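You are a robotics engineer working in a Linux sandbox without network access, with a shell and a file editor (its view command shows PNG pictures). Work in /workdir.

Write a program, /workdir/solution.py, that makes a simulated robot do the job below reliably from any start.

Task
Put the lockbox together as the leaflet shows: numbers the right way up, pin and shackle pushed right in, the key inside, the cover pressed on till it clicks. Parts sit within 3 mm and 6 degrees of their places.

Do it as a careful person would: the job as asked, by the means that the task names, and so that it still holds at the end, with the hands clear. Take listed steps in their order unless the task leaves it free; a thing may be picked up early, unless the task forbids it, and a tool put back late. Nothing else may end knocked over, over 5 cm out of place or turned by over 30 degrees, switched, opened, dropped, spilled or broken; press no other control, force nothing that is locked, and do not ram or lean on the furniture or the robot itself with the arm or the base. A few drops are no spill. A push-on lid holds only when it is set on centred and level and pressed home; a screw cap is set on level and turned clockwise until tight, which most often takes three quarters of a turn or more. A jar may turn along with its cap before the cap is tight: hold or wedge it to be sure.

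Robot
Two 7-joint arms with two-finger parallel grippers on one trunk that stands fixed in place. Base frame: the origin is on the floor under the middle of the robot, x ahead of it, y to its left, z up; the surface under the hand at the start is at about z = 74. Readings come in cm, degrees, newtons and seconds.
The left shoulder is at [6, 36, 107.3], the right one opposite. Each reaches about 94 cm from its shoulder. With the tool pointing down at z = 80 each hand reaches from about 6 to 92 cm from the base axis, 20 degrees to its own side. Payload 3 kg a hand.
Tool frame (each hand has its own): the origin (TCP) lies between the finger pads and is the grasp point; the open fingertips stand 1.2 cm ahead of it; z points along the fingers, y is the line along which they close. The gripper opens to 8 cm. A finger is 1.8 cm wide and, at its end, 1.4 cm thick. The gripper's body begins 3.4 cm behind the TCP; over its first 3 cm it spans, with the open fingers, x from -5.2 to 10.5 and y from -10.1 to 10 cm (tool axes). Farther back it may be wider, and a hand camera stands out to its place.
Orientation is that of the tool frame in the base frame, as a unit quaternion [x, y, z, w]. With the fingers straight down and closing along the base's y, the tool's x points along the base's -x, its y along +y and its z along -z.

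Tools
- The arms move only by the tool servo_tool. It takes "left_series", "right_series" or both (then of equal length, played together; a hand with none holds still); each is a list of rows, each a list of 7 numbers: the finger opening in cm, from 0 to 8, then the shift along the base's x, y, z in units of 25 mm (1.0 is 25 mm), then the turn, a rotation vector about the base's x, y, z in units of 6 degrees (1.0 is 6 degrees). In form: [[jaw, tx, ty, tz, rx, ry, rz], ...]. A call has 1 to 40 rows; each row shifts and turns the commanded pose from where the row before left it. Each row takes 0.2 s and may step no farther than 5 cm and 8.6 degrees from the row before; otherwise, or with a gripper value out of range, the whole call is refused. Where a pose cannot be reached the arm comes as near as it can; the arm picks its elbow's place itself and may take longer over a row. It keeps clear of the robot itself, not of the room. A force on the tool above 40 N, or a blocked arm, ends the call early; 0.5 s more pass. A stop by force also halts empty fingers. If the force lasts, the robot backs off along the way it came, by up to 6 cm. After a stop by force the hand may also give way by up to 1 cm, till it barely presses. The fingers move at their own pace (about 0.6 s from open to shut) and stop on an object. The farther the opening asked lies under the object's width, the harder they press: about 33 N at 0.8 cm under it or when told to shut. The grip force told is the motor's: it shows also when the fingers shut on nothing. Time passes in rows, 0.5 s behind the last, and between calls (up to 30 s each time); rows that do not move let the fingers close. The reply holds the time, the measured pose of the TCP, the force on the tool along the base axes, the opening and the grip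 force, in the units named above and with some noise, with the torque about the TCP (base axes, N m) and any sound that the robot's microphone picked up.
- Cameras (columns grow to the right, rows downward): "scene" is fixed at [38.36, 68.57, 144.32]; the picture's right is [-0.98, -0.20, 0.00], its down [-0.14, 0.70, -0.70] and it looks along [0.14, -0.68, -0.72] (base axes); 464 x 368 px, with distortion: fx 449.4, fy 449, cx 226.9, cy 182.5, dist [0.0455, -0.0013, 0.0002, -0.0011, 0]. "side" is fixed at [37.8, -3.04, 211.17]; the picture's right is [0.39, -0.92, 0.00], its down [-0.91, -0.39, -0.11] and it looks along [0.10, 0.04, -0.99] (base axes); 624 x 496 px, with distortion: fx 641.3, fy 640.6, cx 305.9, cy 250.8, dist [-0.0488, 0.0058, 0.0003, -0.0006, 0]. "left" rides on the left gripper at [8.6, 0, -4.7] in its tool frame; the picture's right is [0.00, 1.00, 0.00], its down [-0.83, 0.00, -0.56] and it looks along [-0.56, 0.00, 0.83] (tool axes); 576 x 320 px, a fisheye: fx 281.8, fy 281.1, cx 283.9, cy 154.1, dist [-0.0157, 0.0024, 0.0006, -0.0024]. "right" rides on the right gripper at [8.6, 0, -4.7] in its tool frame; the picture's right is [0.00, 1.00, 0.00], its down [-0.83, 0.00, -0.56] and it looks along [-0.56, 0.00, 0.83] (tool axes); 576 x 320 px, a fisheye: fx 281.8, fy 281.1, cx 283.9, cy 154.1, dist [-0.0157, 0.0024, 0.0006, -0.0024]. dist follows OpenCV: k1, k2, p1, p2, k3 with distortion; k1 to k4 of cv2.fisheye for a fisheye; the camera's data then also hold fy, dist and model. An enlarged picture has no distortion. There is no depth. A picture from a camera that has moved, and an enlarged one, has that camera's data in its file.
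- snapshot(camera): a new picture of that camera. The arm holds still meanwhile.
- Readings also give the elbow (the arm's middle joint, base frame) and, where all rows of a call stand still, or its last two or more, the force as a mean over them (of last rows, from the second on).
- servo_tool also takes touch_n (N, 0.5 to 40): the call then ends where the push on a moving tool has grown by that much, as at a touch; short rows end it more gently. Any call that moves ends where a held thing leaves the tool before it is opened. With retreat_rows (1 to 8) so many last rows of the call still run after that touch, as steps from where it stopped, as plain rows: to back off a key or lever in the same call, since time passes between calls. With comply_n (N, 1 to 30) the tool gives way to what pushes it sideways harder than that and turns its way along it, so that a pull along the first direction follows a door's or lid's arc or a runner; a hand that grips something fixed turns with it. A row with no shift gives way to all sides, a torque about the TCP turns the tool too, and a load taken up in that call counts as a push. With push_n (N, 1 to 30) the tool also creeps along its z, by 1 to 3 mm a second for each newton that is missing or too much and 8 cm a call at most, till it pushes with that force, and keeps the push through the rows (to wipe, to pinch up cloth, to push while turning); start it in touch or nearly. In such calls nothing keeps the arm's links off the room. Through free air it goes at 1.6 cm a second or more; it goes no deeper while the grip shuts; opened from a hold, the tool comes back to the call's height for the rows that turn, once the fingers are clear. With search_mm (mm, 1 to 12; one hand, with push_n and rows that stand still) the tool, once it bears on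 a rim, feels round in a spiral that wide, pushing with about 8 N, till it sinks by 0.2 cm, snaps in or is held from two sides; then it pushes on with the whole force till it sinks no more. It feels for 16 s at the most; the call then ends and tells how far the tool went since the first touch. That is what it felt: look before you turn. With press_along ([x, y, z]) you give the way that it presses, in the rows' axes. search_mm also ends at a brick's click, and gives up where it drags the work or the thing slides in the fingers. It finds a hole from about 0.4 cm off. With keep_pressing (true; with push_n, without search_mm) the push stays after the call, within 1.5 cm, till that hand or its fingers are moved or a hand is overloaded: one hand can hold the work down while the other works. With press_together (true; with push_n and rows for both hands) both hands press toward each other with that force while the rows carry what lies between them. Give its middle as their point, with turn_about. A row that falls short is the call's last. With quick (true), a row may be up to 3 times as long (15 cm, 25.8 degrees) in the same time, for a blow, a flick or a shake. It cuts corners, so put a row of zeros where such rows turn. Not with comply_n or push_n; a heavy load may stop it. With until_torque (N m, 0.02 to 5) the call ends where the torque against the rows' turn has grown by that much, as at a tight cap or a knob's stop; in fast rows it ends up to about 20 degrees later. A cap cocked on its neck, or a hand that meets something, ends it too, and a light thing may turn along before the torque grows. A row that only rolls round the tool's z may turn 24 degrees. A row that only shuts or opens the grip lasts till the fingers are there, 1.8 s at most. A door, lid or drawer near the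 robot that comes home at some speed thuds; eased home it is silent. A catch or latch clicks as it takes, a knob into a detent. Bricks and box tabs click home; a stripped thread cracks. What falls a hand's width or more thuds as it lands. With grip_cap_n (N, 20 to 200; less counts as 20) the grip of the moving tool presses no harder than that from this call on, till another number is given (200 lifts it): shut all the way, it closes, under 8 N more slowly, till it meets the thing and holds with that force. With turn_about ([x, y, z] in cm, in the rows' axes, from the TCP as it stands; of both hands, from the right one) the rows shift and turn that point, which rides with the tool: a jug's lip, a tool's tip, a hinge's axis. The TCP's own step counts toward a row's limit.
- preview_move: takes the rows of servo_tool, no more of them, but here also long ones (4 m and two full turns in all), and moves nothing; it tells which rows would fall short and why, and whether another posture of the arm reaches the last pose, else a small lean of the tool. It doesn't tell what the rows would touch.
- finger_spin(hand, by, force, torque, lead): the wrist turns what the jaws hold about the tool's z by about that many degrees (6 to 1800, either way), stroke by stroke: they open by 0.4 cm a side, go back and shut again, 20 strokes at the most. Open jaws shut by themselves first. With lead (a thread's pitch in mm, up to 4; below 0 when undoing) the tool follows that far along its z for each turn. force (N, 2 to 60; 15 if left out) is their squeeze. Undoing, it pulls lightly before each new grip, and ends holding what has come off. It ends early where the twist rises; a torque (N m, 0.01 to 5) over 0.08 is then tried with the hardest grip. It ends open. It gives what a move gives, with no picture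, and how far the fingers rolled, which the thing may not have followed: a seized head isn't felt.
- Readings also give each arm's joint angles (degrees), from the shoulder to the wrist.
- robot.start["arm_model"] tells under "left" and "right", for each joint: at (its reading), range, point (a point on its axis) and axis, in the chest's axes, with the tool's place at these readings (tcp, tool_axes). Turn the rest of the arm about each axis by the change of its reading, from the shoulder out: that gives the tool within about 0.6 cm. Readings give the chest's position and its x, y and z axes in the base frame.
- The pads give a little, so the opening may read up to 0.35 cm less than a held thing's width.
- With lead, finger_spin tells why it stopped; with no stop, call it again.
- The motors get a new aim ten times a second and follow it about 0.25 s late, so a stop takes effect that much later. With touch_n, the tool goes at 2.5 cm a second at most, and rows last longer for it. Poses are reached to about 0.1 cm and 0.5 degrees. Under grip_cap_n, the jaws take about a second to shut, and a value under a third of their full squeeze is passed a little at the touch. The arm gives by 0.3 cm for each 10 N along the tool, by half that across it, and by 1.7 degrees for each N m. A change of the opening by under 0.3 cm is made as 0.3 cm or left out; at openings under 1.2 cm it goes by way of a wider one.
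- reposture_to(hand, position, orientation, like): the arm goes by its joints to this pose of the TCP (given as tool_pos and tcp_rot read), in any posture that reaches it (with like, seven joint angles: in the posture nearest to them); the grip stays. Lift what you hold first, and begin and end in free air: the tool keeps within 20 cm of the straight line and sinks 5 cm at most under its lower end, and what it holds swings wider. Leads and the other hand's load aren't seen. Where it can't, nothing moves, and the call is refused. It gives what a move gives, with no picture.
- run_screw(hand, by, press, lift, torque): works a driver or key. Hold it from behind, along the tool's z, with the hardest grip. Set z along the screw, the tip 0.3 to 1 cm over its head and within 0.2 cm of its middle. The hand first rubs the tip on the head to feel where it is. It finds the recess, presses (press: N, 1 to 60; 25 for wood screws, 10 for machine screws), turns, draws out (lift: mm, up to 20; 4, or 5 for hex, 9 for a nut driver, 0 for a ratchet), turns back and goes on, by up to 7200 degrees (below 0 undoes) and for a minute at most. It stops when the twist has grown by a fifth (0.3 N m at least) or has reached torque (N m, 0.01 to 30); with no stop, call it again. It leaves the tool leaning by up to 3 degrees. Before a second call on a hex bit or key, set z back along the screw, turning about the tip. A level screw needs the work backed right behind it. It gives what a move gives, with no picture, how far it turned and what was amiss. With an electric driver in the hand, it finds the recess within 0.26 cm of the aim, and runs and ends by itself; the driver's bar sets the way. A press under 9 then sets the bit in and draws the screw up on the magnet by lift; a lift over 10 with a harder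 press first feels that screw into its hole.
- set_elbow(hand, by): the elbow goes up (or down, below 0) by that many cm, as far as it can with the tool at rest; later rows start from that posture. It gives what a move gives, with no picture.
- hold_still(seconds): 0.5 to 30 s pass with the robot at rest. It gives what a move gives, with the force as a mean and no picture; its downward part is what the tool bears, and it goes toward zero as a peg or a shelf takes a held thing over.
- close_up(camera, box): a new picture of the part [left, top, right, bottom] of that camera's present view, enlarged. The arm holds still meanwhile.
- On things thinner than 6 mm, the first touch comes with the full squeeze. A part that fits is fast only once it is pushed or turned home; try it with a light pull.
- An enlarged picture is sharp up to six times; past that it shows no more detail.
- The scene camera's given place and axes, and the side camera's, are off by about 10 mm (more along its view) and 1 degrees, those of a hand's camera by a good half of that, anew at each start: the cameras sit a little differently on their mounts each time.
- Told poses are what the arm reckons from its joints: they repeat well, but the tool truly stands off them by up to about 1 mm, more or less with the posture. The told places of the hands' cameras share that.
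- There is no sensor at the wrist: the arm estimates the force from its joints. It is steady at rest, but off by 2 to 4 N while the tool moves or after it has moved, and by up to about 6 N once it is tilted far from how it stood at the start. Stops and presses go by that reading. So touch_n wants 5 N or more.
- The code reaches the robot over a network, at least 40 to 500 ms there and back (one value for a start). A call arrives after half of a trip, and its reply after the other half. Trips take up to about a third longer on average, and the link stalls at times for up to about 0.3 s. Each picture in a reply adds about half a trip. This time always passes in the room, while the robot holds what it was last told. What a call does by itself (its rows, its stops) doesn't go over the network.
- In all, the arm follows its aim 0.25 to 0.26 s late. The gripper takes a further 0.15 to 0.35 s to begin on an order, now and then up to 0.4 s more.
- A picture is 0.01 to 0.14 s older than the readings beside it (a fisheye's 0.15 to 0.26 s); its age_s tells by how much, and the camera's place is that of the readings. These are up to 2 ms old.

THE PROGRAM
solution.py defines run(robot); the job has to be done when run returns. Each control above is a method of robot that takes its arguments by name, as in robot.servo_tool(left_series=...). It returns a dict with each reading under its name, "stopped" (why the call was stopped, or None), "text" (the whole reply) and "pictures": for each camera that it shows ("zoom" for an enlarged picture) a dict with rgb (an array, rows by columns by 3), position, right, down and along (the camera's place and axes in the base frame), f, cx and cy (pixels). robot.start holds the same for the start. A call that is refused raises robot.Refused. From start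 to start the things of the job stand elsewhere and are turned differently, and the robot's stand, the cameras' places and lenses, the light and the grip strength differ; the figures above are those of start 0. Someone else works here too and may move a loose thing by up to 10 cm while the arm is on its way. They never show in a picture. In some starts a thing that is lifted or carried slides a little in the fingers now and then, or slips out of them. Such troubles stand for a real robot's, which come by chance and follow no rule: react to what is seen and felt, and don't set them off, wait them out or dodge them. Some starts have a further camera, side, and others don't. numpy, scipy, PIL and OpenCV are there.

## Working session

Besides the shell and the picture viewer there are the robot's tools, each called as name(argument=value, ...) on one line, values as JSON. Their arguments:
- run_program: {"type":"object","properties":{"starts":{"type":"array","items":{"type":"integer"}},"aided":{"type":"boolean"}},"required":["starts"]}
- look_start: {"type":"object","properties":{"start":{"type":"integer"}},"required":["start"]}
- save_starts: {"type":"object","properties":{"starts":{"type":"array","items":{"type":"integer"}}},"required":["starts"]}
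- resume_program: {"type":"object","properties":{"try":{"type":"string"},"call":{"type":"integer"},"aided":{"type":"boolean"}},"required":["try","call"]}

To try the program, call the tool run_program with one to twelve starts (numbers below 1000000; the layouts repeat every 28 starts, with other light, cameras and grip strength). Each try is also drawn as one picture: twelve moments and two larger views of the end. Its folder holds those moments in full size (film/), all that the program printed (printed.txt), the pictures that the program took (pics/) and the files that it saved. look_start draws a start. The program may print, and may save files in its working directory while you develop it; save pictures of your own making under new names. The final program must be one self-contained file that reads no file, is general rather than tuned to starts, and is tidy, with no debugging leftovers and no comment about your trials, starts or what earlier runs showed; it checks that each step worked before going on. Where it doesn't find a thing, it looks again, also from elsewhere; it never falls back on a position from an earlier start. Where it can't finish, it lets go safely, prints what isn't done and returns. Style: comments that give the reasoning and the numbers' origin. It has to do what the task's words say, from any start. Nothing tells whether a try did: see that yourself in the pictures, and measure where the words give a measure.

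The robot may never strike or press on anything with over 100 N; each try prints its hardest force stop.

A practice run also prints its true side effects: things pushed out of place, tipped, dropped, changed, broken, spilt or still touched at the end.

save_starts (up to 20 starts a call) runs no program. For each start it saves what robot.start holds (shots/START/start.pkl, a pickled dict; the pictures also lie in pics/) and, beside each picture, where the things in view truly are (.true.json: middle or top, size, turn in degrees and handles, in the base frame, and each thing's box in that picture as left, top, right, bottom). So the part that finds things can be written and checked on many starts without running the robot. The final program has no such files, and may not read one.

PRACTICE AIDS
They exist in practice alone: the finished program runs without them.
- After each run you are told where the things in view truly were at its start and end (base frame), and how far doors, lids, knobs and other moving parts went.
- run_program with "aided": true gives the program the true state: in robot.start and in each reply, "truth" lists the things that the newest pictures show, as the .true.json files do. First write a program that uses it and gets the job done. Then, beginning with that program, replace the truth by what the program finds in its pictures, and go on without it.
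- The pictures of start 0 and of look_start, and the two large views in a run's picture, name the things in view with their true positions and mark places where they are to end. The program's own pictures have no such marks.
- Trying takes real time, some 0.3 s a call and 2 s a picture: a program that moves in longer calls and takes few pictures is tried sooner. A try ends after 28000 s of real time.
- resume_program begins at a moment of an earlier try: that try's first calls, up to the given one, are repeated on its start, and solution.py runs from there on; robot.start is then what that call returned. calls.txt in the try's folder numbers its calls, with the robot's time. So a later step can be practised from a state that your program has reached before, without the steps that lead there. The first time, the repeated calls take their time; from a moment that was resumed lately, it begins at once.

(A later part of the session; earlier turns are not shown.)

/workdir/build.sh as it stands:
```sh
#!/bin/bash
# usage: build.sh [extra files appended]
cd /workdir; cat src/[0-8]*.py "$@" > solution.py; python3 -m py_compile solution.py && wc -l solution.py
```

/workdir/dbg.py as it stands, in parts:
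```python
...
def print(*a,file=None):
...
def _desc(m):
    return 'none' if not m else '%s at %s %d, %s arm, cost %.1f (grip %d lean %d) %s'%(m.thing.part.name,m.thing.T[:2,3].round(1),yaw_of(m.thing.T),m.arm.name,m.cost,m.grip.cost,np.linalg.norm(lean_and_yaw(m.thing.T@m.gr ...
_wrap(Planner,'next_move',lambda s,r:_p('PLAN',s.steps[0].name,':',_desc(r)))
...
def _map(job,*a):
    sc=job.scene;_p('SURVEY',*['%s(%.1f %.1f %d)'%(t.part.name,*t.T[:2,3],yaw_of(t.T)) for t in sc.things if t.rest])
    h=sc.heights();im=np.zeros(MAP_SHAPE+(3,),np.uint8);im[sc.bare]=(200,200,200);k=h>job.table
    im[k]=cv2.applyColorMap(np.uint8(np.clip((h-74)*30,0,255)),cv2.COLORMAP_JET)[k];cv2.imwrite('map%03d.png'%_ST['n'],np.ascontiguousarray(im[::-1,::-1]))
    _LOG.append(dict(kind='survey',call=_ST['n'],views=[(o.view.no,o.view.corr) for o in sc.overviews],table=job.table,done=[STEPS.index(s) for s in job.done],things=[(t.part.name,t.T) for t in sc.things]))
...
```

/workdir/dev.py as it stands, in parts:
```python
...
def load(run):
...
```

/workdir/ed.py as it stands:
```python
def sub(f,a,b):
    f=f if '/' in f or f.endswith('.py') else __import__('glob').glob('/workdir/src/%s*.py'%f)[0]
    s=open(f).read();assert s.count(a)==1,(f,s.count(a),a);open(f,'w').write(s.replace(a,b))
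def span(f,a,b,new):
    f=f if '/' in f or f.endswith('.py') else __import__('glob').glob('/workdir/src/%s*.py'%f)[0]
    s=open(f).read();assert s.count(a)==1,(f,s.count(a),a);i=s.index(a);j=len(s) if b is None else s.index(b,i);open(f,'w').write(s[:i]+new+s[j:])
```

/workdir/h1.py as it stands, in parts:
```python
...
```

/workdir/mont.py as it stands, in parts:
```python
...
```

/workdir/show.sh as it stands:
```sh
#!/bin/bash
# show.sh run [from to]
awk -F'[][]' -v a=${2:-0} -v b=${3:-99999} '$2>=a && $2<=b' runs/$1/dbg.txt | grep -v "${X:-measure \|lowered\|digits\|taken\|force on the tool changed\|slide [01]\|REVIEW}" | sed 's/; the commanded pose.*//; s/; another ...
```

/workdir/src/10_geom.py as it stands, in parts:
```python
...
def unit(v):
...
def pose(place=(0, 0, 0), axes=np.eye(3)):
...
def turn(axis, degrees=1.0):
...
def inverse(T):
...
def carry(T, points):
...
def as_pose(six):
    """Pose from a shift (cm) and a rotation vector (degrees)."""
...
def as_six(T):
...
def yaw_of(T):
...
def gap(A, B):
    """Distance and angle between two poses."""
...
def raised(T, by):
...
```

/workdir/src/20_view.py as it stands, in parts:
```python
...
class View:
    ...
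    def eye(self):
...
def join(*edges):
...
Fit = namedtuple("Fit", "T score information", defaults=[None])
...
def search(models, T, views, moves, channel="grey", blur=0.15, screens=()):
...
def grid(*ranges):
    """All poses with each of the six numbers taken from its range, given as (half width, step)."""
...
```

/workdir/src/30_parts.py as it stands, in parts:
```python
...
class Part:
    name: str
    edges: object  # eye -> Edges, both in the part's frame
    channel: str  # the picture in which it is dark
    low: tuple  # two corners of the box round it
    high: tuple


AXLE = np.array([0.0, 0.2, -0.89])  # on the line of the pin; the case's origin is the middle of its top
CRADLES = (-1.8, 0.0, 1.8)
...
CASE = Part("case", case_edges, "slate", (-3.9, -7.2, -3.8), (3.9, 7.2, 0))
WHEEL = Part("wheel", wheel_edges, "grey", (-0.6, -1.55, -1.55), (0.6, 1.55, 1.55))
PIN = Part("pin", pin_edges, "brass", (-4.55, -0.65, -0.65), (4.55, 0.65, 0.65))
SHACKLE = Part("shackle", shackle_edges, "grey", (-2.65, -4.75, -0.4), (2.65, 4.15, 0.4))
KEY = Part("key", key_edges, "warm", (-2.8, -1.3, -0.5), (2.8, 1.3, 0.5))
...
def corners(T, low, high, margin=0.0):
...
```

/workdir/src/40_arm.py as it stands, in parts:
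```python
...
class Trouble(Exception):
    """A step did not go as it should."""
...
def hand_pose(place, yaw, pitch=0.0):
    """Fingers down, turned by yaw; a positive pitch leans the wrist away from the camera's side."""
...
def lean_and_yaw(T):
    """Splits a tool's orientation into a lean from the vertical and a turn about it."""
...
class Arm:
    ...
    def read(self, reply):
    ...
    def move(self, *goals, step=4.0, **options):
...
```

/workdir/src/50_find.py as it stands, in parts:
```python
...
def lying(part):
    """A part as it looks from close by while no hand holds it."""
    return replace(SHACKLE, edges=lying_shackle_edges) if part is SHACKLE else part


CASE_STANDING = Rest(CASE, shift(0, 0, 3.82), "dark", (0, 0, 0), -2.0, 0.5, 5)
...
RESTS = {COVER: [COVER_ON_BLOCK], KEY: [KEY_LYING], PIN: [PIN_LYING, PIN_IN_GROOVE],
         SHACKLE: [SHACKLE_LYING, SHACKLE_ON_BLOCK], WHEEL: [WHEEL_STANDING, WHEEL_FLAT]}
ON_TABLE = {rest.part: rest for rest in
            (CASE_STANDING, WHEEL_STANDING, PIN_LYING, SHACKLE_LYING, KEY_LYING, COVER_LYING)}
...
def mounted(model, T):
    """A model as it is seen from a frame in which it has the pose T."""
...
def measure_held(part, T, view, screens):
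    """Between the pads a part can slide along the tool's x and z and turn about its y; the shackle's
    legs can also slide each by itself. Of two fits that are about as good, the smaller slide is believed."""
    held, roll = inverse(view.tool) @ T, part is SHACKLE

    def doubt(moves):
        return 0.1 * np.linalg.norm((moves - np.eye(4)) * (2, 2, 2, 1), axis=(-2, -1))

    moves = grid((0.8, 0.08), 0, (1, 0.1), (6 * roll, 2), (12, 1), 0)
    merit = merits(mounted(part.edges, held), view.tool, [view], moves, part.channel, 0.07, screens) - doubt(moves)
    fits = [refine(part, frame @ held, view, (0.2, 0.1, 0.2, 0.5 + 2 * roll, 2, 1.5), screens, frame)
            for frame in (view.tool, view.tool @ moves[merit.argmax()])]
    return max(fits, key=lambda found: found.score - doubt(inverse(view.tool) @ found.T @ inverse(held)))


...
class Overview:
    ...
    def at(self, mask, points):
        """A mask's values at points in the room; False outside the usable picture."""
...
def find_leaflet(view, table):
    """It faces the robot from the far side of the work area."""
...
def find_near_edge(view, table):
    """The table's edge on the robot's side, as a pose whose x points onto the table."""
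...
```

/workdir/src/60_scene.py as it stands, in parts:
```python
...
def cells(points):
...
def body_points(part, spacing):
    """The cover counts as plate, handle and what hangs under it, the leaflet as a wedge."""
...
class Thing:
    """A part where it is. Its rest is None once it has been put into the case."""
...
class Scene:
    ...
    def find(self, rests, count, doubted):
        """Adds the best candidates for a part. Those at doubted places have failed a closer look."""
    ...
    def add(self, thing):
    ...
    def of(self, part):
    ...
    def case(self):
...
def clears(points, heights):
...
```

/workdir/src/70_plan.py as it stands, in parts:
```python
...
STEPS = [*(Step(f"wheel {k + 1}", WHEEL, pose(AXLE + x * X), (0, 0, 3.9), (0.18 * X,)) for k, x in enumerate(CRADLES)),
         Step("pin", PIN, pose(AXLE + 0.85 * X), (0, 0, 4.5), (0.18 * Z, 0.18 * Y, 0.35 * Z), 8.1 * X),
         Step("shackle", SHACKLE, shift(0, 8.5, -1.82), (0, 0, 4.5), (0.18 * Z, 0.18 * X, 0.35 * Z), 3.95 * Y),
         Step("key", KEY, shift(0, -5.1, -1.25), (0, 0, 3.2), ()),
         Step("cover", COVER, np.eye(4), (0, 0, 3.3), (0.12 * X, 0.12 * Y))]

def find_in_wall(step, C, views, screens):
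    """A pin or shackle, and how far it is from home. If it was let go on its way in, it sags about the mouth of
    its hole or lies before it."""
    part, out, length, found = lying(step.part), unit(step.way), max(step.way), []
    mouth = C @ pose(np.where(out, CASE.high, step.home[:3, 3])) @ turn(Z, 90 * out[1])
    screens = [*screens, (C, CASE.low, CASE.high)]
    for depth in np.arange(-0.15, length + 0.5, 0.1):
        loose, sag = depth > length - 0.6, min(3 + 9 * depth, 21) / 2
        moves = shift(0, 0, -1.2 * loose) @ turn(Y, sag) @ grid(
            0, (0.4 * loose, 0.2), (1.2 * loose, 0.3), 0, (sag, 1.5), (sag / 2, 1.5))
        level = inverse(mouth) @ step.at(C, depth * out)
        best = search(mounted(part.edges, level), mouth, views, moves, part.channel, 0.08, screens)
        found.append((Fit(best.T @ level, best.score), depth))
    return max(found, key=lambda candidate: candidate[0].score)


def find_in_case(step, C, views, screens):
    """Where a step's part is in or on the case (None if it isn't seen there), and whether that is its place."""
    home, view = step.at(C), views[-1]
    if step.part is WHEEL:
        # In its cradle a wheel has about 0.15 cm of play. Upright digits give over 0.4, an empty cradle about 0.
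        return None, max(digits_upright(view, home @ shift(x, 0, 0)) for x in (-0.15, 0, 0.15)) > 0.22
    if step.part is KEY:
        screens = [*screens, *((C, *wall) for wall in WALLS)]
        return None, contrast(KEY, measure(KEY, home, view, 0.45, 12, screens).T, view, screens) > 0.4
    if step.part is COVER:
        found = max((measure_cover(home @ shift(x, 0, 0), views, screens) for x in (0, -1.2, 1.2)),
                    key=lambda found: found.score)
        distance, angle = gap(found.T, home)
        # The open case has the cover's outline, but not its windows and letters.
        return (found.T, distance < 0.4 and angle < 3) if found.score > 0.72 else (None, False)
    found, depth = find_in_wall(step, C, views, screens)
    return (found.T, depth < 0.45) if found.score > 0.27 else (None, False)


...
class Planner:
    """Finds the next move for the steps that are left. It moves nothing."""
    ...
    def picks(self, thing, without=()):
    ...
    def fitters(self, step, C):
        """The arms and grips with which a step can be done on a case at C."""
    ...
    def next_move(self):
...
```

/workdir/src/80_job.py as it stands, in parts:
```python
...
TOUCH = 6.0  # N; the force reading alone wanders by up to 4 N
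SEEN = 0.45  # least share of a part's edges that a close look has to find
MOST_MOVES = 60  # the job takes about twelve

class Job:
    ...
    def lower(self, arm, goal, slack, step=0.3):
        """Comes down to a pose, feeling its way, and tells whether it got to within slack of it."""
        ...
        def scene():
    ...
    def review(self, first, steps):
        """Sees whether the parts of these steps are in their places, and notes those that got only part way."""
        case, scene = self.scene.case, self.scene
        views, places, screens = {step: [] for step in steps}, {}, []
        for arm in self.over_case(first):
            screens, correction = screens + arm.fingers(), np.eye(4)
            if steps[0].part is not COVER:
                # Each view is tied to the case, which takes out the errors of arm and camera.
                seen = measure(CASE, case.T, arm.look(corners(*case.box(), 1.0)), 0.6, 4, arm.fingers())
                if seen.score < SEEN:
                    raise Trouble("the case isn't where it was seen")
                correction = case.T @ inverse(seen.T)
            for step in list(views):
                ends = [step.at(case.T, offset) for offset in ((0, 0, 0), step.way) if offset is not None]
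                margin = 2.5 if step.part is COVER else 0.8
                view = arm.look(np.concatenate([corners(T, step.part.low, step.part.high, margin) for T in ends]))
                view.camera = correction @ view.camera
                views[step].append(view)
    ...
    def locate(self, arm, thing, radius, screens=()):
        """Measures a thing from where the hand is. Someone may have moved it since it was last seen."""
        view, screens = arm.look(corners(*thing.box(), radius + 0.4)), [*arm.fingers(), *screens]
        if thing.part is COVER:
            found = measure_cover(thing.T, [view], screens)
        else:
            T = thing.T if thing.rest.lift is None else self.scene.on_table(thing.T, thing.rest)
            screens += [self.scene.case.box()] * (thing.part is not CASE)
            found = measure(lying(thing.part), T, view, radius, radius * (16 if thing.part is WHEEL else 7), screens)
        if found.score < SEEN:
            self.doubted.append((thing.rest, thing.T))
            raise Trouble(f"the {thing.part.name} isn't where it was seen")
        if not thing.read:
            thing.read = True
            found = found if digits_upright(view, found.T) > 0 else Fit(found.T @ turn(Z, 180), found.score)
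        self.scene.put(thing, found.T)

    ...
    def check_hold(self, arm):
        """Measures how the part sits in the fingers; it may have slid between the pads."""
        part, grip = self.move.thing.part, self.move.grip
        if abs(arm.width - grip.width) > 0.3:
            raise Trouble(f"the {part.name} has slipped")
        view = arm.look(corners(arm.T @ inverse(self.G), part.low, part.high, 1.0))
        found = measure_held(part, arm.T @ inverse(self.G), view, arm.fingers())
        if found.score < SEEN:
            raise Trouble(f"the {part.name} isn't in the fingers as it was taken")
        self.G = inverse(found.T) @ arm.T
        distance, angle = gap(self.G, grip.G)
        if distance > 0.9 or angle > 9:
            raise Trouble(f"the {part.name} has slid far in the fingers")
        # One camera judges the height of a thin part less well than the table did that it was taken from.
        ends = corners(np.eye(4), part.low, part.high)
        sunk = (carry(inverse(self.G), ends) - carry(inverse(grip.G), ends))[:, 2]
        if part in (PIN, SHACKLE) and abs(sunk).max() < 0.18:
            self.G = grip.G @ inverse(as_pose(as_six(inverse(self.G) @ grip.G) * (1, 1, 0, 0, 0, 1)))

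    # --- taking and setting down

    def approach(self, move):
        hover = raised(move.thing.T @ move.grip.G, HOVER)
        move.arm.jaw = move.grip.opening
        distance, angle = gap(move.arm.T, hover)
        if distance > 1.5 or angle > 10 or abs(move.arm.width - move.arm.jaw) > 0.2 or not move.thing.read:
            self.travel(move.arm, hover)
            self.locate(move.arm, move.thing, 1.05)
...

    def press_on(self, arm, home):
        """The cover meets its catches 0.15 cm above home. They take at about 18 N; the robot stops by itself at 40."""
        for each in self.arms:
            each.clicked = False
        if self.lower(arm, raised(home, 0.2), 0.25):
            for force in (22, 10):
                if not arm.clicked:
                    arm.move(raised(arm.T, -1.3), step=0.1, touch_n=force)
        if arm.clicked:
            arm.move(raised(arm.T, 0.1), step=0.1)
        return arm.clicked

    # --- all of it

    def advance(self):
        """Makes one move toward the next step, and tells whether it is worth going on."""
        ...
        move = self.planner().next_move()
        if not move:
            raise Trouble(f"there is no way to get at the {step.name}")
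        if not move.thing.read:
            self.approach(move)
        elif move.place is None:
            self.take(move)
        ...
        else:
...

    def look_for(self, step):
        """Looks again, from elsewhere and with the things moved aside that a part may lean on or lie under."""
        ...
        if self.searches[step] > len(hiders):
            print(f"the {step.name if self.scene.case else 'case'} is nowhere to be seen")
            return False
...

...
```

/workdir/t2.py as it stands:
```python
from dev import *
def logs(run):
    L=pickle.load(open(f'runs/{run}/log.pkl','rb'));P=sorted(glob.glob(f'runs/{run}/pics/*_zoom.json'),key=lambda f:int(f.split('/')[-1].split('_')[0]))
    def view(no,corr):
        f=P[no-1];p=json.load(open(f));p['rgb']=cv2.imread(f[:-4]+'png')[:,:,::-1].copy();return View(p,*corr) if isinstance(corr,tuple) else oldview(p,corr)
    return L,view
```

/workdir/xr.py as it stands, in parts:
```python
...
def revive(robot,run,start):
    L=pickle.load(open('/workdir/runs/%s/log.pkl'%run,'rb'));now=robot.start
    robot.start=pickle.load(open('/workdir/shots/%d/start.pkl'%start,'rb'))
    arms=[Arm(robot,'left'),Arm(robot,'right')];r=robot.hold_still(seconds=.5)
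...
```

```bash
cd /workdir; python3 - <<'E'
from ed import *
sub('50','''(6 * roll, 2), (12, 1), 0)''','''(6 * roll, 2), (3 if part is WHEEL else 12, 1), 0)''')
sub('50','''    legs can also slide each by itself. Of two fits that are about as good, the smaller slide is believed."""''',
'''    legs can also slide each by itself, while a wheel hardly turns. Of two like fits the smaller slide is believed."""''')
sub('70','found.score > 0.72 else','found.score > 0.62 else')
sub('70',"""        # The open case has the cover's outline, but not its windows and letters.""","""        # The open case has the cover's outline, which is half of its edges, but not its windows and letters.""")
span('70','def find_in_wall(','def find_in_case(','''def find_in_wall(step, C, views, screens):
    """A pin or shackle, and how far it is from home. If it was let go on its way in, it sags about the mouth
    of its hole, at most till it meets the table. None if it rather lies on the table before the hole."""
    part, out, length, found = lying(step.part), unit(step.way), max(step.way), []
    mouth = C @ pose(np.where(out, CASE.high, step.home[:3, 3])) @ turn(Z, 90 * out[1])
    screens = [*screens, (C, CASE.low, CASE.high)]
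    fall = step.home[2, 3] - CASE.low[2] - part.high[2]
    for depth in np.arange(-0.15, length - 0.5, 0.1):
        level = inverse(mouth) @ step.at(C, depth * out)
        sag = min(3 + 9 * depth, math.degrees(fall / corners(level, part.low, part.high)[:, 0].max()) + 1) / 2
        moves = turn(Y, sag) @ grid(0, 0, 0, 0, (sag, 1.5), (sag / 2, 1.5))
        best = search(mounted(part.edges, level), mouth, views, moves, part.channel, 0.08, screens)
        found.append((Fit(best.T @ level, best.score), depth))
    best, depth = max(found, key=lambda candidate: candidate[0].score)
    fallen = step.at(C, step.way + (0, 0, CASE.low[2] - step.home[2, 3])) @ ON_TABLE[step.part].lift
    rival = search(part.edges, fallen, views, grid((1.5, 0.15), (1.5, 0.15), 0, 0, 0, (12, 2)), part.channel, 0.08, screens)
    return (best.T, depth) if best.score > max(0.27, rival.score) else (None, length)


''')
sub('70','''    found, depth = find_in_wall(step, C, views, screens)
    return (found.T, depth < 0.45) if found.score > 0.27 else (None, False)
''','''    T, depth = find_in_wall(step, C, views, screens)
    return T, depth < 0.45
''')
span('80','        distance, angle = gap(self.G, grip.G)','    # --- taking and setting down','''        distance, angle = gap(self.G, grip.G)
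        ends = corners(np.eye(4), part.low, part.high)
        sunk = abs((carry(inverse(self.G), ends) - carry(inverse(grip.G), ends))[:, 2]).max()
        # The fingertips reach only 0.3 cm beyond the middle of the shackle's rod.
        if distance > 0.9 or angle > 9 or (part is SHACKLE and sunk > 0.3):
            raise Trouble(f"the {part.name} has slid far in the fingers")
        # One camera judges the height of a thin part less well than the table did that it was taken from.
        if part in (PIN, SHACKLE) and sunk < 0.22:
            self.G = grip.G @ inverse(as_pose(as_six(inverse(self.G) @ grip.G) * (1, 1, 0, 0, 0, 1)))

''')
span('80','    def press_on(','    # --- all of it','''    def press_on(self, arm, home):
        """From 0.6 cm above home a chamfered plug under the cover enters the key's pocket and centres it, which
        takes more than a touch. The catches then snap at about 18 N; the robot stops by itself at 40."""
        for each in self.arms:
            each.clicked = False
        if self.lower(arm, raised(home, 0.85), 0.25):
            for force in (22, 10):
                if not arm.clicked:
                    arm.move(raised(home, -1.2), step=0.1, touch_n=force)
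        if arm.clicked:
            arm.move(raised(arm.T, 0.1), step=0.1)
        return arm.clicked

''')
sub('80','''        if not move:
            raise Trouble(f"there is no way to get at the {step.name}")
        if not move.thing.read:''','''        if not move:
            print(f"there is no way to get at the {step.name}; looking again")
            self.doubted += [(thing.rest, thing.T) for thing in self.scene.of(step.part)]
            return self.look_for(step)
        if not move.thing.read:''')
sub('80','''            print(f"the {step.name if self.scene.case else 'case'} is nowhere to be seen")''','''            print(f"the {step.name if self.scene.case else 'case'} is nowhere that a hand could take it")''')
E
export OMP_NUM_THREADS=1; python3 h1.py wheel | cut -c4-125 | grep "start5\|316"; cat u5.py
```

```text
_start0 316 old 0.57 [ 0.19  0.03 -0.    5.48] new 0.89 [ 0.03 -0.    0.29  0.   -0.02  0.01]
_start5 110 old 0.81 [ 0.04 -0.03  0.   -0.51] new 0.82 [ 0.01 -0.   -0.    0.    0.02  0.  ]
_start5 150 old 0.66 [ 0.04 -0.04 -0.   -0.2 ] new 0.73 [ 0.06  0.   -0.05 -0.   -0.3  -0.45]
_start5 184 old 0.72 [ 0.02  0.    0.   -0.42] new 0.76 [ 0.02 -0.   -0.    0.   -0.47 -0.32]
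_start5 170 old 0.78 [ 0.18 -0.28 -0.03  7.11] new 0.82 [-0.01 -0.   -0.03 -0.    0.06  0.02]
_start5 181 old 0.78 [ 0.   -0.01 -0.   -0.2 ] new 0.79 [-0.03  0.    0.02 -0.01  0.56 -0.29]
_start5 194 old 0.82 [ 0.28  0.04 -0.    1.35] new 0.88 [ 0.25  0.    0.06 -0.01  2.26 -0.22]
_start5 380 old 0.70 [ 0.01 -0.01  0.   -0.64] new 0.82 [-0.03 -0.    0.01  0.    0.03  0.07]
_start5 502 old 0.58 [ 0.07 -0.01 -0.   -0.62] new 0.72 [ 0.07  0.01 -0.01 -0.   -0.59 -0.04]
_start5 540 old 0.61 [-0.1   0.    0.   -0.35] new 0.74 [-0.   -0.02 -0.05  0.   -1.31  0.21]
from t2 import *
import time
for run in ('030_start2','030_start13','033_start5','033_start0'):
    L,view=logs(run);last=None
    for e in L:
        if e['kind']=='review' and e['no']!=last:
            last=e['no'];v=view(e['no'],e['corr']);C=measure(CASE,e['C'],v,.6,4,e['screens']).T;t0=time.time()
            out=['%.2f'%max(digits_upright(v,s.at(C)@shift(x,0,0)) for x in(-.15,0,.15)) for s in STEPS[:3]]
            for s in STEPS[3:5]:
                f,d=find_in_wall(s,C,[v],e['screens']);out.append('%s %.2f d%.2f'%(s.name,f.score,d))
            out.append(find_in_case(STEPS[5],C,[v],e['screens'])[1])
            f=measure_cover(C,[v],e['screens']);out.append('cover %.2f'%f.score)
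            print(run,e['done'],*out,'%.1fs'%(time.time()-t0))
```

```bash
cd /workdir; python3 - <<'E'
from ed import *
sub('30','''    high: tuple

''','''    high: tuple
    seen: float = 0.45  # least share of its edges that a close look has to find

''')
sub('50','replace(SHACKLE, edges=lying_shackle_edges)','replace(SHACKLE, edges=lying_shackle_edges, seen=0.33)')
sub('80','''SEEN = 0.45  # least share of a part's edges that a close look has to find
''','')
sub('80','if seen.score < SEEN:','if seen.score < CASE.seen:')
sub('80','''        if found.score < SEEN:
            self.doubted''','''        if found.score < lying(thing.part).seen:
            self.doubted''')
sub('80','if found.score < SEEN:','if found.score < part.seen:')
E
cat > u6.py <<'E'
from t2 import *
import time
for run in sys.argv[1:]:
    L,view=logs(run)
    for e in L:
        if e['kind']=='review' and e['step'] in (3,4) and e['call']<860:
            v=view(e['no'],e['corr']);v.camera=e['camera'];s=STEPS[e['step']];t0=time.time()
            T,d=find_in_wall(s,e['C'],[v],e['screens']);print(run,e['call'],s.name,e['out'][1],T is not None,'%.2f'%d,'%.1fs'%(time.time()-t0))
E
OMP_NUM_THREADS=1 python3 u6.py 034_start2 034_start5; ./build.sh dbg.py
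```

```text
034_start2 257 pin True True -0.05 0.1s
034_start2 299 shackle True True 0.25 0.1s
034_start5 603 pin True True -0.05 0.1s
034_start5 677 shackle False False 3.95 0.1s
034_start5 683 shackle False False 3.95 0.1s
034_start5 689 shackle False False 3.95 0.1s
034_start5 782 shackle False False 3.95 0.1s
034_start5 788 shackle False False 3.95 0.1s
034_start5 794 shackle False False 3.95 0.1s
034_start5 839 shackle False False 3.95 0.1s
034_start5 845 shackle False False 3.95 0.1s
034_start5 855 shackle False False 3.95 0.1s
2023 solution.py
```

run_program(starts=[4,6,7,8,9,10])

```text
start 4: the program ran to its end; ended at 833 s after 688 calls; force stops 0; side effects: none; picture: runs/038_start4/film.png
truly, at the start (base frame, cm): lockbox case middle [40.5, -6.0, 75.9], turned 37.0 degrees; number wheel middle [64.5, 6.1, 75.5], turned -132.0 degrees; number wheel middle [43.6, -21.0, 75.5], turned -7.0 degrees; number wheel middle [53.6, -27.7, 75.5], turned 116.0 degrees; axle pin middle [52.9, -16.3, 75.5], turned -82.0 degrees; steel shackle middle [70.7, -8.3, 76.2], turned -91.0 degrees; door key middle [45.3, 14.4, 74.5], turned -152.0 degrees; lockbox cover middle [63.2, 24.6, 76.5], turned 8.0 degrees; leaflet middle [89.1, 2.1, 87.3], turned -87.0 degrees; cover rest block middle [67.7, 26.8, 75.2], turned -96.0 degrees; wheel holder middle [55.2, -11.8, 74.8], turned -82.0 degrees; shackle block middle [69.3, -8.3, 74.9], turned -91.0 degrees
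truly, at the end (base frame, cm): lockbox case middle [40.5, -6.3, 75.9], turned 37.0 degrees; number wheel middle [40.3, -6.2, 76.8], turned 37.0 degrees; number wheel middle [41.7, -5.1, 76.8], turned 37.0 degrees; number wheel middle [38.9, -7.3, 76.8], turned 37.0 degrees; axle pin middle [41.1, -5.6, 76.9], turned 37.0 degrees; steel shackle middle [35.3, 0.4, 76.0], turned 37.0 degrees; door key middle [50.9, -2.5, 74.5], turned 3.0 degrees; lockbox cover middle [46.1, 24.0, 75.2], turned 67.0 degrees
the left hand has lost what it held; looking again
there is no way to get at the key; looking again
there is no way to get at the key; looking again
there is no way to get at the key; looking again
the key is nowhere that a hand could take it
not done: key, cover

start 6: the program ran to its end; ended at 654 s after 480 calls; force stops 1, the hardest at 40 N; side effects: none; picture: runs/038_start6/film.png
truly, at the start (base frame, cm): lockbox case middle [75.2, 12.6, 75.9], turned 67.0 degrees; number wheel middle [46.0, -13.4, 75.5], turned 0.0 degrees; number wheel middle [59.9, 21.6, 75.5], turned -146.0 degrees; number wheel middle [76.2, -19.2, 75.5], turned -80.0 degrees; axle pin middle [64.5, -23.9, 74.5], turned 126.0 degrees; steel shackle middle [77.1, -7.7, 76.2], turned -98.0 degrees; door key middle [54.7, 27.9, 74.5], turned -12.0 degrees; lockbox cover middle [66.8, 37.2, 76.3], turned 157.0 degrees; cover rest block middle [64.7, 43.7, 75.2], turned -100.0 degrees; wheel holder middle [61.0, -5.0, 74.8], turned -90.0 degrees; leaflet middle [98.3, 20.9, 87.3], turned -96.0 degrees
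truly, at the end (base frame, cm): lockbox case middle [43.6, -0.1, 75.9], turned -52.0 degrees; number wheel middle [43.7, 0.1, 76.8], turned -52.0 degrees; number wheel middle [42.6, 1.4, 76.9], turned -52.0 degrees; number wheel middle [44.8, -1.3, 76.8], turned -52.0 degrees; axle pin middle [44.3, -0.6, 76.9], turned -52.0 degrees; steel shackle middle [50.3, 5.1, 76.0], turned -52.0 degrees; door key middle [39.6, -3.2, 76.5], turned -52.0 degrees; lockbox cover middle [43.6, -0.1, 77.9], turned -52.0 degrees; cover rest block middle [64.7, 43.8, 75.2], turned -100.0 degrees
the left hand has lost what it held; looking again
the lockbox is together

start 7: the program ran to its end; ended at 725 s after 418 calls; force stops 1, the hardest at 40 N; side effects: none; picture: runs/038_start7/film.png
truly, at the start (base frame, cm): lockbox case middle [42.6, -1.7, 75.9], turned 163.0 degrees; number wheel middle [42.0, -13.6, 75.5], turned 43.0 degrees; number wheel middle [72.0, 3.2, 75.5], turned 101.0 degrees; number wheel middle [72.2, 6.6, 75.5], turned 86.0 degrees; axle pin middle [60.9, -26.7, 74.5], turned -128.0 degrees; steel shackle middle [75.6, -7.8, 76.2], turned -71.0 degrees; door key middle [58.8, 14.7, 74.5], turned -86.0 degrees; lockbox cover middle [71.0, 29.1, 76.5], turned 78.0 degrees; cover rest block middle [65.6, 30.6, 75.2], turned -82.0 degrees; wheel holder middle [61.0, -10.0, 74.8], turned -90.0 degrees; shackle block middle [74.4, -8.2, 74.9], turned -71.0 degrees
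truly, at the end (base frame, cm): lockbox case middle [43.9, 0.4, 75.9], turned -151.0 degrees; number wheel middle [45.6, 1.1, 76.8], turned -151.0 degrees; number wheel middle [42.4, -0.6, 76.8], turned -151.0 degrees; number wheel middle [44.0, 0.3, 76.8], turned -151.0 degrees; axle pin middle [43.2, -0.2, 76.9], turned -151.0 degrees; steel shackle middle [47.9, -7.0, 76.0], turned -151.0 degrees; door key middle [41.3, 4.8, 76.5], turned -152.0 degrees; lockbox cover middle [43.9, 0.4, 77.9], turned -151.0 degrees
the lockbox is together

start 8: the program ran to its end; ended at 1059 s after 803 calls; force stops 0; side effects: none; picture: runs/038_start8/film.png
truly, at the start (base frame, cm): lockbox case middle [75.0, -3.7, 75.9], turned 161.0 degrees; number wheel middle [65.0, 7.7, 75.5], turned 150.0 degrees; number wheel middle [82.3, -31.7, 75.5], turned -41.0 degrees; number wheel middle [62.8, -9.9, 75.5], turned -122.0 degrees; axle pin middle [68.0, -37.6, 74.5], turned 156.0 degrees; steel shackle middle [87.4, -21.3, 76.2], turned -86.0 degrees; door key middle [72.6, 9.4, 74.5], turned -21.0 degrees; lockbox cover middle [69.4, 26.1, 76.5], turned 123.0 degrees; cover rest block middle [66.6, 22.6, 75.2], turned -97.0 degrees; wheel holder middle [66.0, -25.0, 74.8], turned -90.0 degrees
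truly, at the end (base frame, cm): lockbox case middle [43.8, 0.2, 75.9], turned -177.0 degrees; number wheel middle [43.9, 0.0, 76.9], turned -177.0 degrees; number wheel middle [42.0, -0.1, 76.9], turned -177.0 degrees; number wheel middle [45.7, 0.1, 76.9], turned -177.0 degrees; axle pin middle [43.0, 0.0, 76.9], turned -178.0 degrees; steel shackle middle [44.2, -8.2, 76.0], turned -177.0 degrees; door key middle [43.5, 5.4, 76.5], turned -177.0 degrees; lockbox cover middle [43.8, 0.2, 77.9], turned -178.0 degrees
the right hand has lost what it held; looking again
the left hand has lost what it held; looking again
the shackle isn't where it was seen; looking again
the right hand has lost what it held; looking again
the right hand has lost what it held; looking again
the right hand has lost what it held; looking again
the lockbox is together

start 9: the program ran to its end; ended at 955 s after 769 calls; force stops 0; side effects: none; picture: runs/038_start9/film.png
truly, at the start (base frame, cm): lockbox case middle [49.8, 3.1, 75.9], turned -104.0 degrees; number wheel middle [65.1, 9.8, 75.5], turned -151.0 degrees; number wheel middle [68.9, 4.3, 75.5], turned 138.0 degrees; number wheel middle [67.7, -0.5, 75.5], turned 130.0 degrees; axle pin middle [56.4, -29.6, 74.5], turned -13.0 degrees; steel shackle middle [74.2, -13.0, 76.2], turned -87.0 degrees; door key middle [54.7, 17.2, 74.5], turned -65.0 degrees; lockbox cover middle [54.6, 23.6, 76.3], turned -34.0 degrees; cover rest block middle [56.1, 29.8, 75.2], turned -101.0 degrees; wheel holder middle [61.0, -15.0, 74.8], turned -90.0 degrees; shackle block middle [72.9, -13.0, 74.9], turned -87.0 degrees
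truly, at the end (base frame, cm): lockbox case middle [43.6, 0.0, 75.9], turned -60.0 degrees; number wheel middle [42.9, 1.6, 76.8], turned -60.0 degrees; number wheel middle [43.8, 0.1, 76.8], turned -60.0 degrees; number wheel middle [44.7, -1.4, 76.8], turned -60.0 degrees; axle pin middle [44.2, -0.7, 76.9], turned -60.0 degrees; steel shackle middle [50.9, 4.2, 76.0], turned -60.0 degrees; door key middle [39.2, -2.6, 76.5], turned -60.0 degrees; lockbox cover middle [43.6, 0.0, 77.9], turned -60.0 degrees; cover rest block middle [56.1, 29.8, 75.2], turned -101.0 degrees
the left hand has lost what it held; looking again
the right hand has lost what it held; looking again
the cover doesn't go in; looking again
the lockbox is together

start 10: the program ran to its end; ended at 586 s after 432 calls; force stops 0; side effects: none; picture: runs/038_start10/film.png
truly, at the start (base frame, cm): lockbox case middle [42.7, -19.1, 75.9], turned 169.0 degrees; number wheel middle [57.5, -5.9, 75.5], turned -169.0 degrees; number wheel middle [49.9, -5.9, 75.5], turned -13.0 degrees; number wheel middle [50.9, -11.3, 75.5], turned -133.0 degrees; axle pin middle [32.3, -28.4, 74.5], turned 95.0 degrees; steel shackle middle [73.5, -14.8, 76.2], turned -92.0 degrees; door key middle [63.7, 10.0, 74.5], turned -35.0 degrees; lockbox cover middle [52.1, 20.9, 76.5], turned -100.0 degrees; wheel holder middle [56.0, -25.0, 74.8], turned -90.0 degrees; cover rest block middle [52.1, 20.9, 75.2], turned -100.0 degrees; shackle block middle [72.1, -14.7, 74.9], turned -92.0 degrees; leaflet middle [93.1, -5.6, 87.3], turned -84.0 degrees
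truly, at the end (base frame, cm): lockbox case middle [43.4, -0.2, 75.9], turned -42.0 degrees; number wheel middle [44.8, -1.3, 76.8], turned -42.0 degrees; number wheel middle [43.5, -0.1, 76.8], turned -42.0 degrees; number wheel middle [42.1, 1.1, 76.8], turned -42.0 degrees; axle pin middle [44.1, -0.7, 76.9], turned -42.0 degrees; steel shackle middle [49.0, 6.0, 76.0], turned -42.0 degrees; door key middle [39.9, -4.1, 76.5], turned -42.0 degrees; lockbox cover middle [43.4, -0.2, 77.9], turned -42.0 degrees; wheel holder middle [56.0, -25.0, 74.8], turned -90.0 degrees; cover rest block middle [52.1, 20.9, 75.2], turned -100.0 degrees
the lockbox is together
```

```bash
cd /workdir; tail -qn1 runs/038_*/dbg.txt; grep -H "limit at 40" runs/038_*/dbg.txt | cut -c1-140; W=170 ./show.sh 038_start4 | sed -n '/review shackle True/,$p' | grep -v "unwound\|review key False" | head -40
```

```text
[432] 586s real 282s pics 74
[688] 833s real 386s pics 136
[480] 654s real 313s pics 87
[418] 724s real 302s pics 70
[803] 1059s real 455s pics 147
[769] 955s real 441s pics 141
runs/038_start6/dbg.txt:[65] 60s    stop stopped in row 27 (right hand): the force on the tool passed its limit at 40 N (the readin []
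runs/038_start7/dbg.txt:[63] 83s    stop stopped in row 28 (right hand): the force on the tool passed its limit at 40 N (the readin []
[263] 343s   review shackle True [-0.04  0.05 -0.04 -1.72  0.02  1.5 ]
[263] 343s PLAN key : key at [45.3 14.4] -152, left arm, cost 0.3 (grip 0 lean 0) 
[284] 368s    stop stopped in row 23 (left hand): the held thing left the tool
[284] 373s !! the left hand has lost what it held; looking again
[342] 433s SURVEY case(40.5 -6.4 36) cover(63.2 24.5 7) key(50.9 -2.6 2)
[342] 433s PLAN key : none
[342] 433s !! there is no way to get at the key; looking again
[403] 498s SURVEY case(40.4 -6.4 37) cover(63.2 24.6 7) key(51.0 -2.5 2)
[403] 498s PLAN key : none
[403] 498s !! there is no way to get at the key; looking again
[468] 571s SURVEY case(40.4 -6.4 37) cover(63.1 24.6 7) key(50.9 -2.5 2)
[468] 571s PLAN key : none
[468] 571s !! there is no way to get at the key; looking again
[557] 680s SURVEY case(40.5 -6.4 37) cover(46.1 24.0 67)
[621] 752s SURVEY case(40.4 -6.4 37) cover(46.1 23.9 67)
[685] 825s SURVEY case(40.4 -6.3 37) cover(46.1 24.0 67)
[685] 825s !! the key is nowhere that a hand could take it
[688] 833s !! not done: key, cover
[688] 833s real 386s pics 136
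```

```bash
cd /workdir; grep -H "press_on" runs/038_*/dbg.txt | cut -c6-120; grep -H "slide_home" runs/038_*/dbg.txt | cut -c6-130
```

```text
038_start10/dbg.txt:[386] 519s   press_on False [-0.03 -0.03  0.35] [-0.9 -1.7 -0.7]
038_start10/dbg.txt:[401] 538s   press_on False [-0.02  0.    0.53] [-1.5 -1.5  2. ]
038_start10/dbg.txt:[414] 556s   press_on True [-0.06  0.01  0.06] [ 0.  -1.9 -2.6]
038_start6/dbg.txt:[434] 588s   press_on False [-0.01  0.02  0.16] [ 1.8 -0.9  2.2]
038_start6/dbg.txt:[449] 609s   press_on False [-0.04 -0.01  0.48] [-0.1 -1.1  1.1]
038_start6/dbg.txt:[463] 628s   press_on True [-0.   -0.02  0.04] [ 4.  -1.8 -3.5]
038_start7/dbg.txt:[392] 678s   press_on False [ 0.06 -0.03  0.2 ] [-0.3  0.3  1.7]
038_start7/dbg.txt:[406] 702s   press_on True [-0.03  0.08  0.05] [ 1.6 -1.2 -5.7]
038_start8/dbg.txt:[789] 1033s   press_on True [0.03 0.02 0.03] [-0.7  0.8 -5.2]
038_start9/dbg.txt:[615] 753s   press_on False [0.02 0.01 0.19] [1.4 0.  0. ]
038_start9/dbg.txt:[627] 767s   press_on False [ 0.   -0.06  1.13] [ 0.1 -0.1 -0.6]
038_start9/dbg.txt:[640] 786s   press_on False [ 0.02 -0.06  0.18] [-1.6  0.2  2.8]
038_start9/dbg.txt:[653] 805s   press_on False [-0.04  0.    0.2 ] [-0.6  1.2  1.7]
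038_start9/dbg.txt:[668] 826s   press_on False [0.08 0.08 0.17] [-0.6  1.4  2.8]
038_start9/dbg.txt:[756] 934s   press_on True [ 0.03 -0.02 -0.02] [ 3.3  3.4 -0.7]
038_start10/dbg.txt:[266] 363s   slide_home True [-0.15 -0.05  0.04 -0.12 -0.03 -0.04] [ 4.  -2.1  0.5]
038_start10/dbg.txt:[306] 411s   slide_home True [ 0.06  0.22 -0.    0.1  -0.05 -0.18] [ 2.4  3.4 -1.7]
038_start4/dbg.txt:[214] 282s   slide_home True [-0.11 -0.03  0.06  0.48 -0.07 -0.06] [ 2.9  0.6 -0.7]
038_start4/dbg.txt:[254] 331s   slide_home True [-0.08  0.16 -0.06  0.11 -0.21 -0.02] [-2.1  3.7 -0.5]
038_start6/dbg.txt:[247] 352s   slide_home True [-0.18  0.13  0.03  0.11 -0.17  0.17] [ 2.9 -4.  -0.8]
038_start6/dbg.txt:[288] 400s   slide_home True [ 0.11  0.08 -0.03  0.22 -0.44 -0.14] [ 3.7  4.3 -1.2]
038_start7/dbg.txt:[270] 454s   slide_home True [ 0.11  0.08 -0.01  0.16 -0.26 -0.3 ] [-5.9 -1.9  1.3]
038_start7/dbg.txt:[316] 534s   slide_home True [-0.03  0.07 -0.05  0.22 -0.14 -0.24] [ 2.7 -7.1  0.2]
038_start8/dbg.txt:[378] 492s   slide_home True [-0.25 -0.05 -0.02  0.43 -0.08  0.04] [-3.8  1.7  2.5]
038_start8/dbg.txt:[714] 927s   slide_home True [ 0.12  0.1   0.02  0.17  0.16 -0.08] [-0.2 -3.9 -4. ]
038_start9/dbg.txt:[391] 480s   slide_home True [-0.05  0.1   0.03  0.37 -0.03 -0.31] [ 2.4 -3.5  0.7]
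038_start9/dbg.txt:[427] 523s   slide_home True [ 0.06  0.09  0.04  0.19 -0.17 -0.  ] [ 4.   5.  -0.4]
```

```bash
cd /workdir; cat > rs.py <<'E'
from t2 import *
import types
def rescene(run,call,start=None):
    """The scene of a logged survey, found anew."""
    L,view=logs(run);S=[e for e in L if e['kind']=='survey'];e=[e for e in S if e['call']==call][0]
    views=[view(*v) for v in e['views']];n=sorted(v[0] for v in e['views'])
    pk=json.load(open(sorted(glob.glob(f'runs/{run}/pics/*_zoom.json'),key=lambda f:int(f.split('/')[-1].split('_')[0]))[n[3]]))
    mount=e['views'][0][1][1];T=hand_pose((38,5,0),0,-20);T=raised(T,e['table']+38-(T@mount)[2,3])
    ahead=view(n[3]+1,(T,mount));lf=find_leaflet(ahead,e['table'])
    sc=Scene(views,lf.T if lf.score>.4 else None,find_near_edge(views[3],e['table']),e['table'])
    sc.find([CASE_STANDING],1,[]);done=[STEPS[k] for k in e['done']];todo=[s for s in STEPS if s not in done]
    for s in done: sc.add(Thing(s.part,None,s.at(sc.case.T)))
    for part,rests in RESTS.items(): sc.find(rests,sum(s.part is part for s in todo)-len(sc.of(part)),[])
    st=pickle.load(open('shots/%d/start.pkl'%(int(run.split('start')[1])%28),'rb'))
    rb=types.SimpleNamespace(start=st);arms=[Arm(rb,'left'),Arm(rb,'right')]
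    print(*['%s(%.1f %.1f %d)'%(t.part.name,*t.T[:2,3],yaw_of(t.T)) for t in sc.things if t.rest])
    return sc,arms,todo,views
def desc(m):
    return 'none' if not m else '%s at %s %d, %s arm, cost %.1f (grip %d lean %d) %s'%(m.thing.part.name,m.thing.T[:2,3].round(1),yaw_of(m.thing.T),m.arm.name,m.cost,m.grip.cost,np.linalg.norm(lean_and_yaw(m.thing.T@m.grip.G)[0]),'' if m.place is None else '-> %s %d'%(m.place[:2,3],yaw_of(m.place)))
E
cat > q.py <<'E'
from rs import *
sc,arms,todo,views=rescene('038_start4',342)
P=Planner(arms,sc,todo,[]);C=sc.case.T
for s in todo:
    h=P.spaces[s];print(s.name,len(P.fitters(s,C)),clears(carry(s.at(C),body_points(s.part,.5)),h))
    p=carry(s.at(C),body_points(s.part,.5));bad=p[p[:,2]<=h[cells(p)]];print(len(bad),carry(inverse(C),bad)[:5])
print(len(P.picks(sc.of(KEY)[0])),len(P.picks(sc.case)),desc(P.next_move()))
E
OMP_NUM_THREADS=1 python3 q.py; python3 mont.py v/m.png 2 700 runs/038_start4/map342.png $(ls runs/038_start4/map0*.png | head -1)
```

```text
case(40.5 -6.4 36) cover(63.2 24.5 7) key(50.9 -2.6 2)
key 4 True
0 []
cover 4 True
0 []
0 0 none
```

View /workdir/v/m.png

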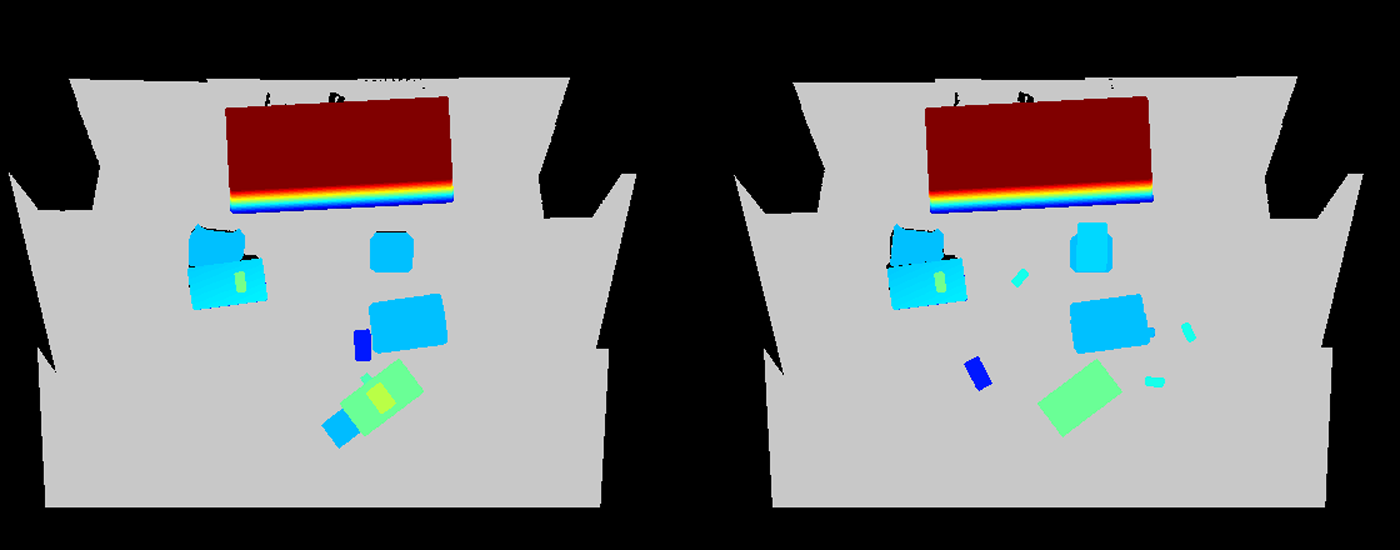

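```bash
cd /workdir; cat > drops.py <<'E'
import sys,glob,re,pickle
for f in sorted(glob.glob('runs/0*/dbg.txt')):
    run=f.split('/')[1]
    if run[:3]<sys.argv[1]: continue
    L=open(f).read().split('\n');plan=take=None;held=0
    try: J={j[0]:j[2] for j in pickle.load(open(f'runs/{run}/joints.pkl','rb'))}
    except Exception: J={}
    for k,l in enumerate(L):
        if 'PLAN' in l: plan=l
        if 'taken, width' in l: held=0
        if '  lowered' in l and ('taken' in ''.join(L[k+1:k+3])): take=l
        if '  held ' in l: held+=1
        if 'left the tool' in l or 'INJECTED' in l:
            t=lambda s:int(s.split()[1][:-1]);n=int(l.split(']')[0][1:]);part=plan.split(' : ')[1].split()[0]
            nxt=[x for x in L[k:] if 'SURVEY' in x][:1];c=re.findall(r'case\(.*?\)',nxt[0]) if nxt else ''
            print(run,n,part,'reloc' if '->' in plan else 'inst','after %ds'%(t(l)-t(take)),'checks',held,'at',J.get(n),'->',*(re.findall(part+r'\(.*?\)',nxt[0]) if nxt else []),*c*(part!='case'))
E
python3 drops.py 033; echo; W=110 ./show.sh 038_start9 600 760 | grep -v "unwound\|review cover False\|held"| head -30
```

```text
033_start0 139 wheel inst after 3s checks 0 at [36.76, -6.43, 82.23] -> wheel(49.9 -18.0 13) case(36.1 -6.0 -1)
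033_start0 139 wheel inst after 8s checks 0 at [36.76, -6.43, 82.23] -> wheel(49.9 -18.0 13) case(36.1 -6.0 -1)
033_start0 408 wheel inst after 143s checks 3 at [49.47, -18.73, 78.63] -> case(36.1 -6.0 -1)
033_start0 408 wheel inst after 145s checks 3 at [49.47, -18.73, 78.63] -> case(36.1 -6.0 -1)
033_start5 323 shackle inst after 56s checks 3 at [47.37, -9.83, 76.94] -> case(43.7 2.0 -162)
034_start2 393 cover inst after 58s checks 3 at [37.84, -16.97, 83.36] -> cover(39.5 -15.0 -52) case(36.0 -7.7 -59)

[615] 753s   press_on False [0.02 0.01 0.19] [1.4 0.  0. ]
[627] 767s   press_on False [ 0.   -0.06  1.13] [ 0.1 -0.1 -0.6]
[640] 786s   press_on False [ 0.02 -0.06  0.18] [-1.6  0.2  2.8]
[653] 805s   press_on False [-0.04  0.    0.2 ] [-0.6  1.2  1.7]
[668] 826s   press_on False [0.08 0.08 0.17] [-0.6  1.4  2.8]
[671] 830s !! the cover doesn't go in; looking again
[720] 884s   review cover True [ 0.11  0.08 -0.3  -0.13 -0.62 -0.14]
[729] 895s SURVEY case(43.6 -0.0 -59) cover(35.4 17.6 -27)
[729] 895s PLAN cover : cover at [35.4 17.6] -27, right arm, cost 0.2 (grip 0 lean 3) 
[756] 934s   press_on True [ 0.03 -0.02 -0.02] [ 3.3  3.4 -0.7]Traceback (most recent call last):
  File "/workdir/drops.py", line 16, in <module>
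    print(run,n,part,'reloc' if '->' in plan else 'inst','after %ds'%(t(l)-t(take)),'checks',held,'at',J.get(n),'->',*(re.findall(part+r'\(.*?\)',nxt[0]) if nxt else []),*c*(part!='case'))
                                                                           ~^^^^^^
  File "/workdir/drops.py", line 14, in <lambda>
    t=lambda s:int(s.split()[1][:-1]);n=int(l.split(']')[0][1:]);part=plan.split(' : ')[1].split()[0]
                   ^^^^^^^
AttributeError: 'NoneType' object has no attribute 'split'
```

```bash
cd /workdir; sed -i "s/if '  lowered' in l and ('taken' in ''.join(L\[k+1:k+3\])): take=l/if '  lowered' in l: take=l/; s/if 'left the tool' in l or 'INJECTED' in l:/if ('left the tool' in l or 'INJECTED' in l) and ' stop ' in l:/" drops.py; python3 drops.py 034 | cut -c1-190; grep -h "unwound" runs/038_*/dbg.txt | wc -l; grep -h "lean 4\|lean [3-5][0-9]" runs/038_*/dbg.txt | head
```

```text
034_start2 393 cover inst after 4s checks 3 at [37.84, -16.97, 83.36] -> cover(39.5 -15.0 -52) case(36.0 -7.7 -59)
034_start5 79 case reloc after 1s checks 0 at [63.18, 16.4, 79.1] -> case(63.3 16.8 179)
034_start5 418 wheel inst after 4s checks 0 at [57.81, -1.45, 80.75] -> wheel(77.9 -9.3 80) wheel(54.8 3.6 2) case(44.1 -0.0 -166)
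034_start5 740 shackle inst after 2s checks 2 at [47.01, -10.83, 77.25] -> shackle(47.7 -10.6 -161) case(43.9 1.2 -165)
038_start4 284 key inst after 5s checks 0 at [48.48, -3.87, 80.82] -> key(50.9 -2.6 2) case(40.5 -6.4 36)
038_start6 317 key inst after 3s checks 0 at [48.27, 23.25, 80.21] -> key(52.3 25.0 -15) case(43.5 -0.1 -52)
038_start8 86 case reloc after 4s checks 0 at [45.42, 0.18, 81.58] -> case(49.4 0.1 -72)
038_start8 213 wheel inst after 5s checks 0 at [34.96, 15.34, 80.73] -> wheel(37.9 15.2 168) wheel(82.3 -31.9 134) case(43.8 -0.1 -177)
038_start8 458 shackle reloc after 3s checks 0 at [77.54, -13.69, 84.5] -> shackle(74.4 -16.2 -64) case(43.8 -0.2 -177)
038_start8 529 shackle reloc after 5s checks 0 at [71.11, -6.94, 79.78] -> shackle(71.5 -10.0 -19) case(43.8 -0.2 -177)
038_start8 611 shackle reloc after 5s checks 0 at [55.98, -4.19, 80.23] -> shackle(59.6 -5.6 64) case(43.9 -0.2 -177)
038_start9 106 wheel inst after 2s checks 0 at [65.1, 9.79, 78.61] -> wheel(64.7 10.2 31) wheel(67.5 -0.6 129) wheel(68.7 4.3 136) case(44.0 -0.0 -59)
038_start9 297 pin inst after 1s checks 1 at [60.37, -30.66, 77.72] -> pin(56.3 -30.0 -14) case(43.9 -0.0 -59)
038_start9 673 cover inst after 10s checks 5 at [35.2, 15.88, 84.44] -> cover(35.4 17.6 -27) case(43.6 -0.0 -59)
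27
[581] 704s PLAN cover : cover at [39.9 23.8] -18, right arm, cost 0.3 (grip 0 lean 4) 
```

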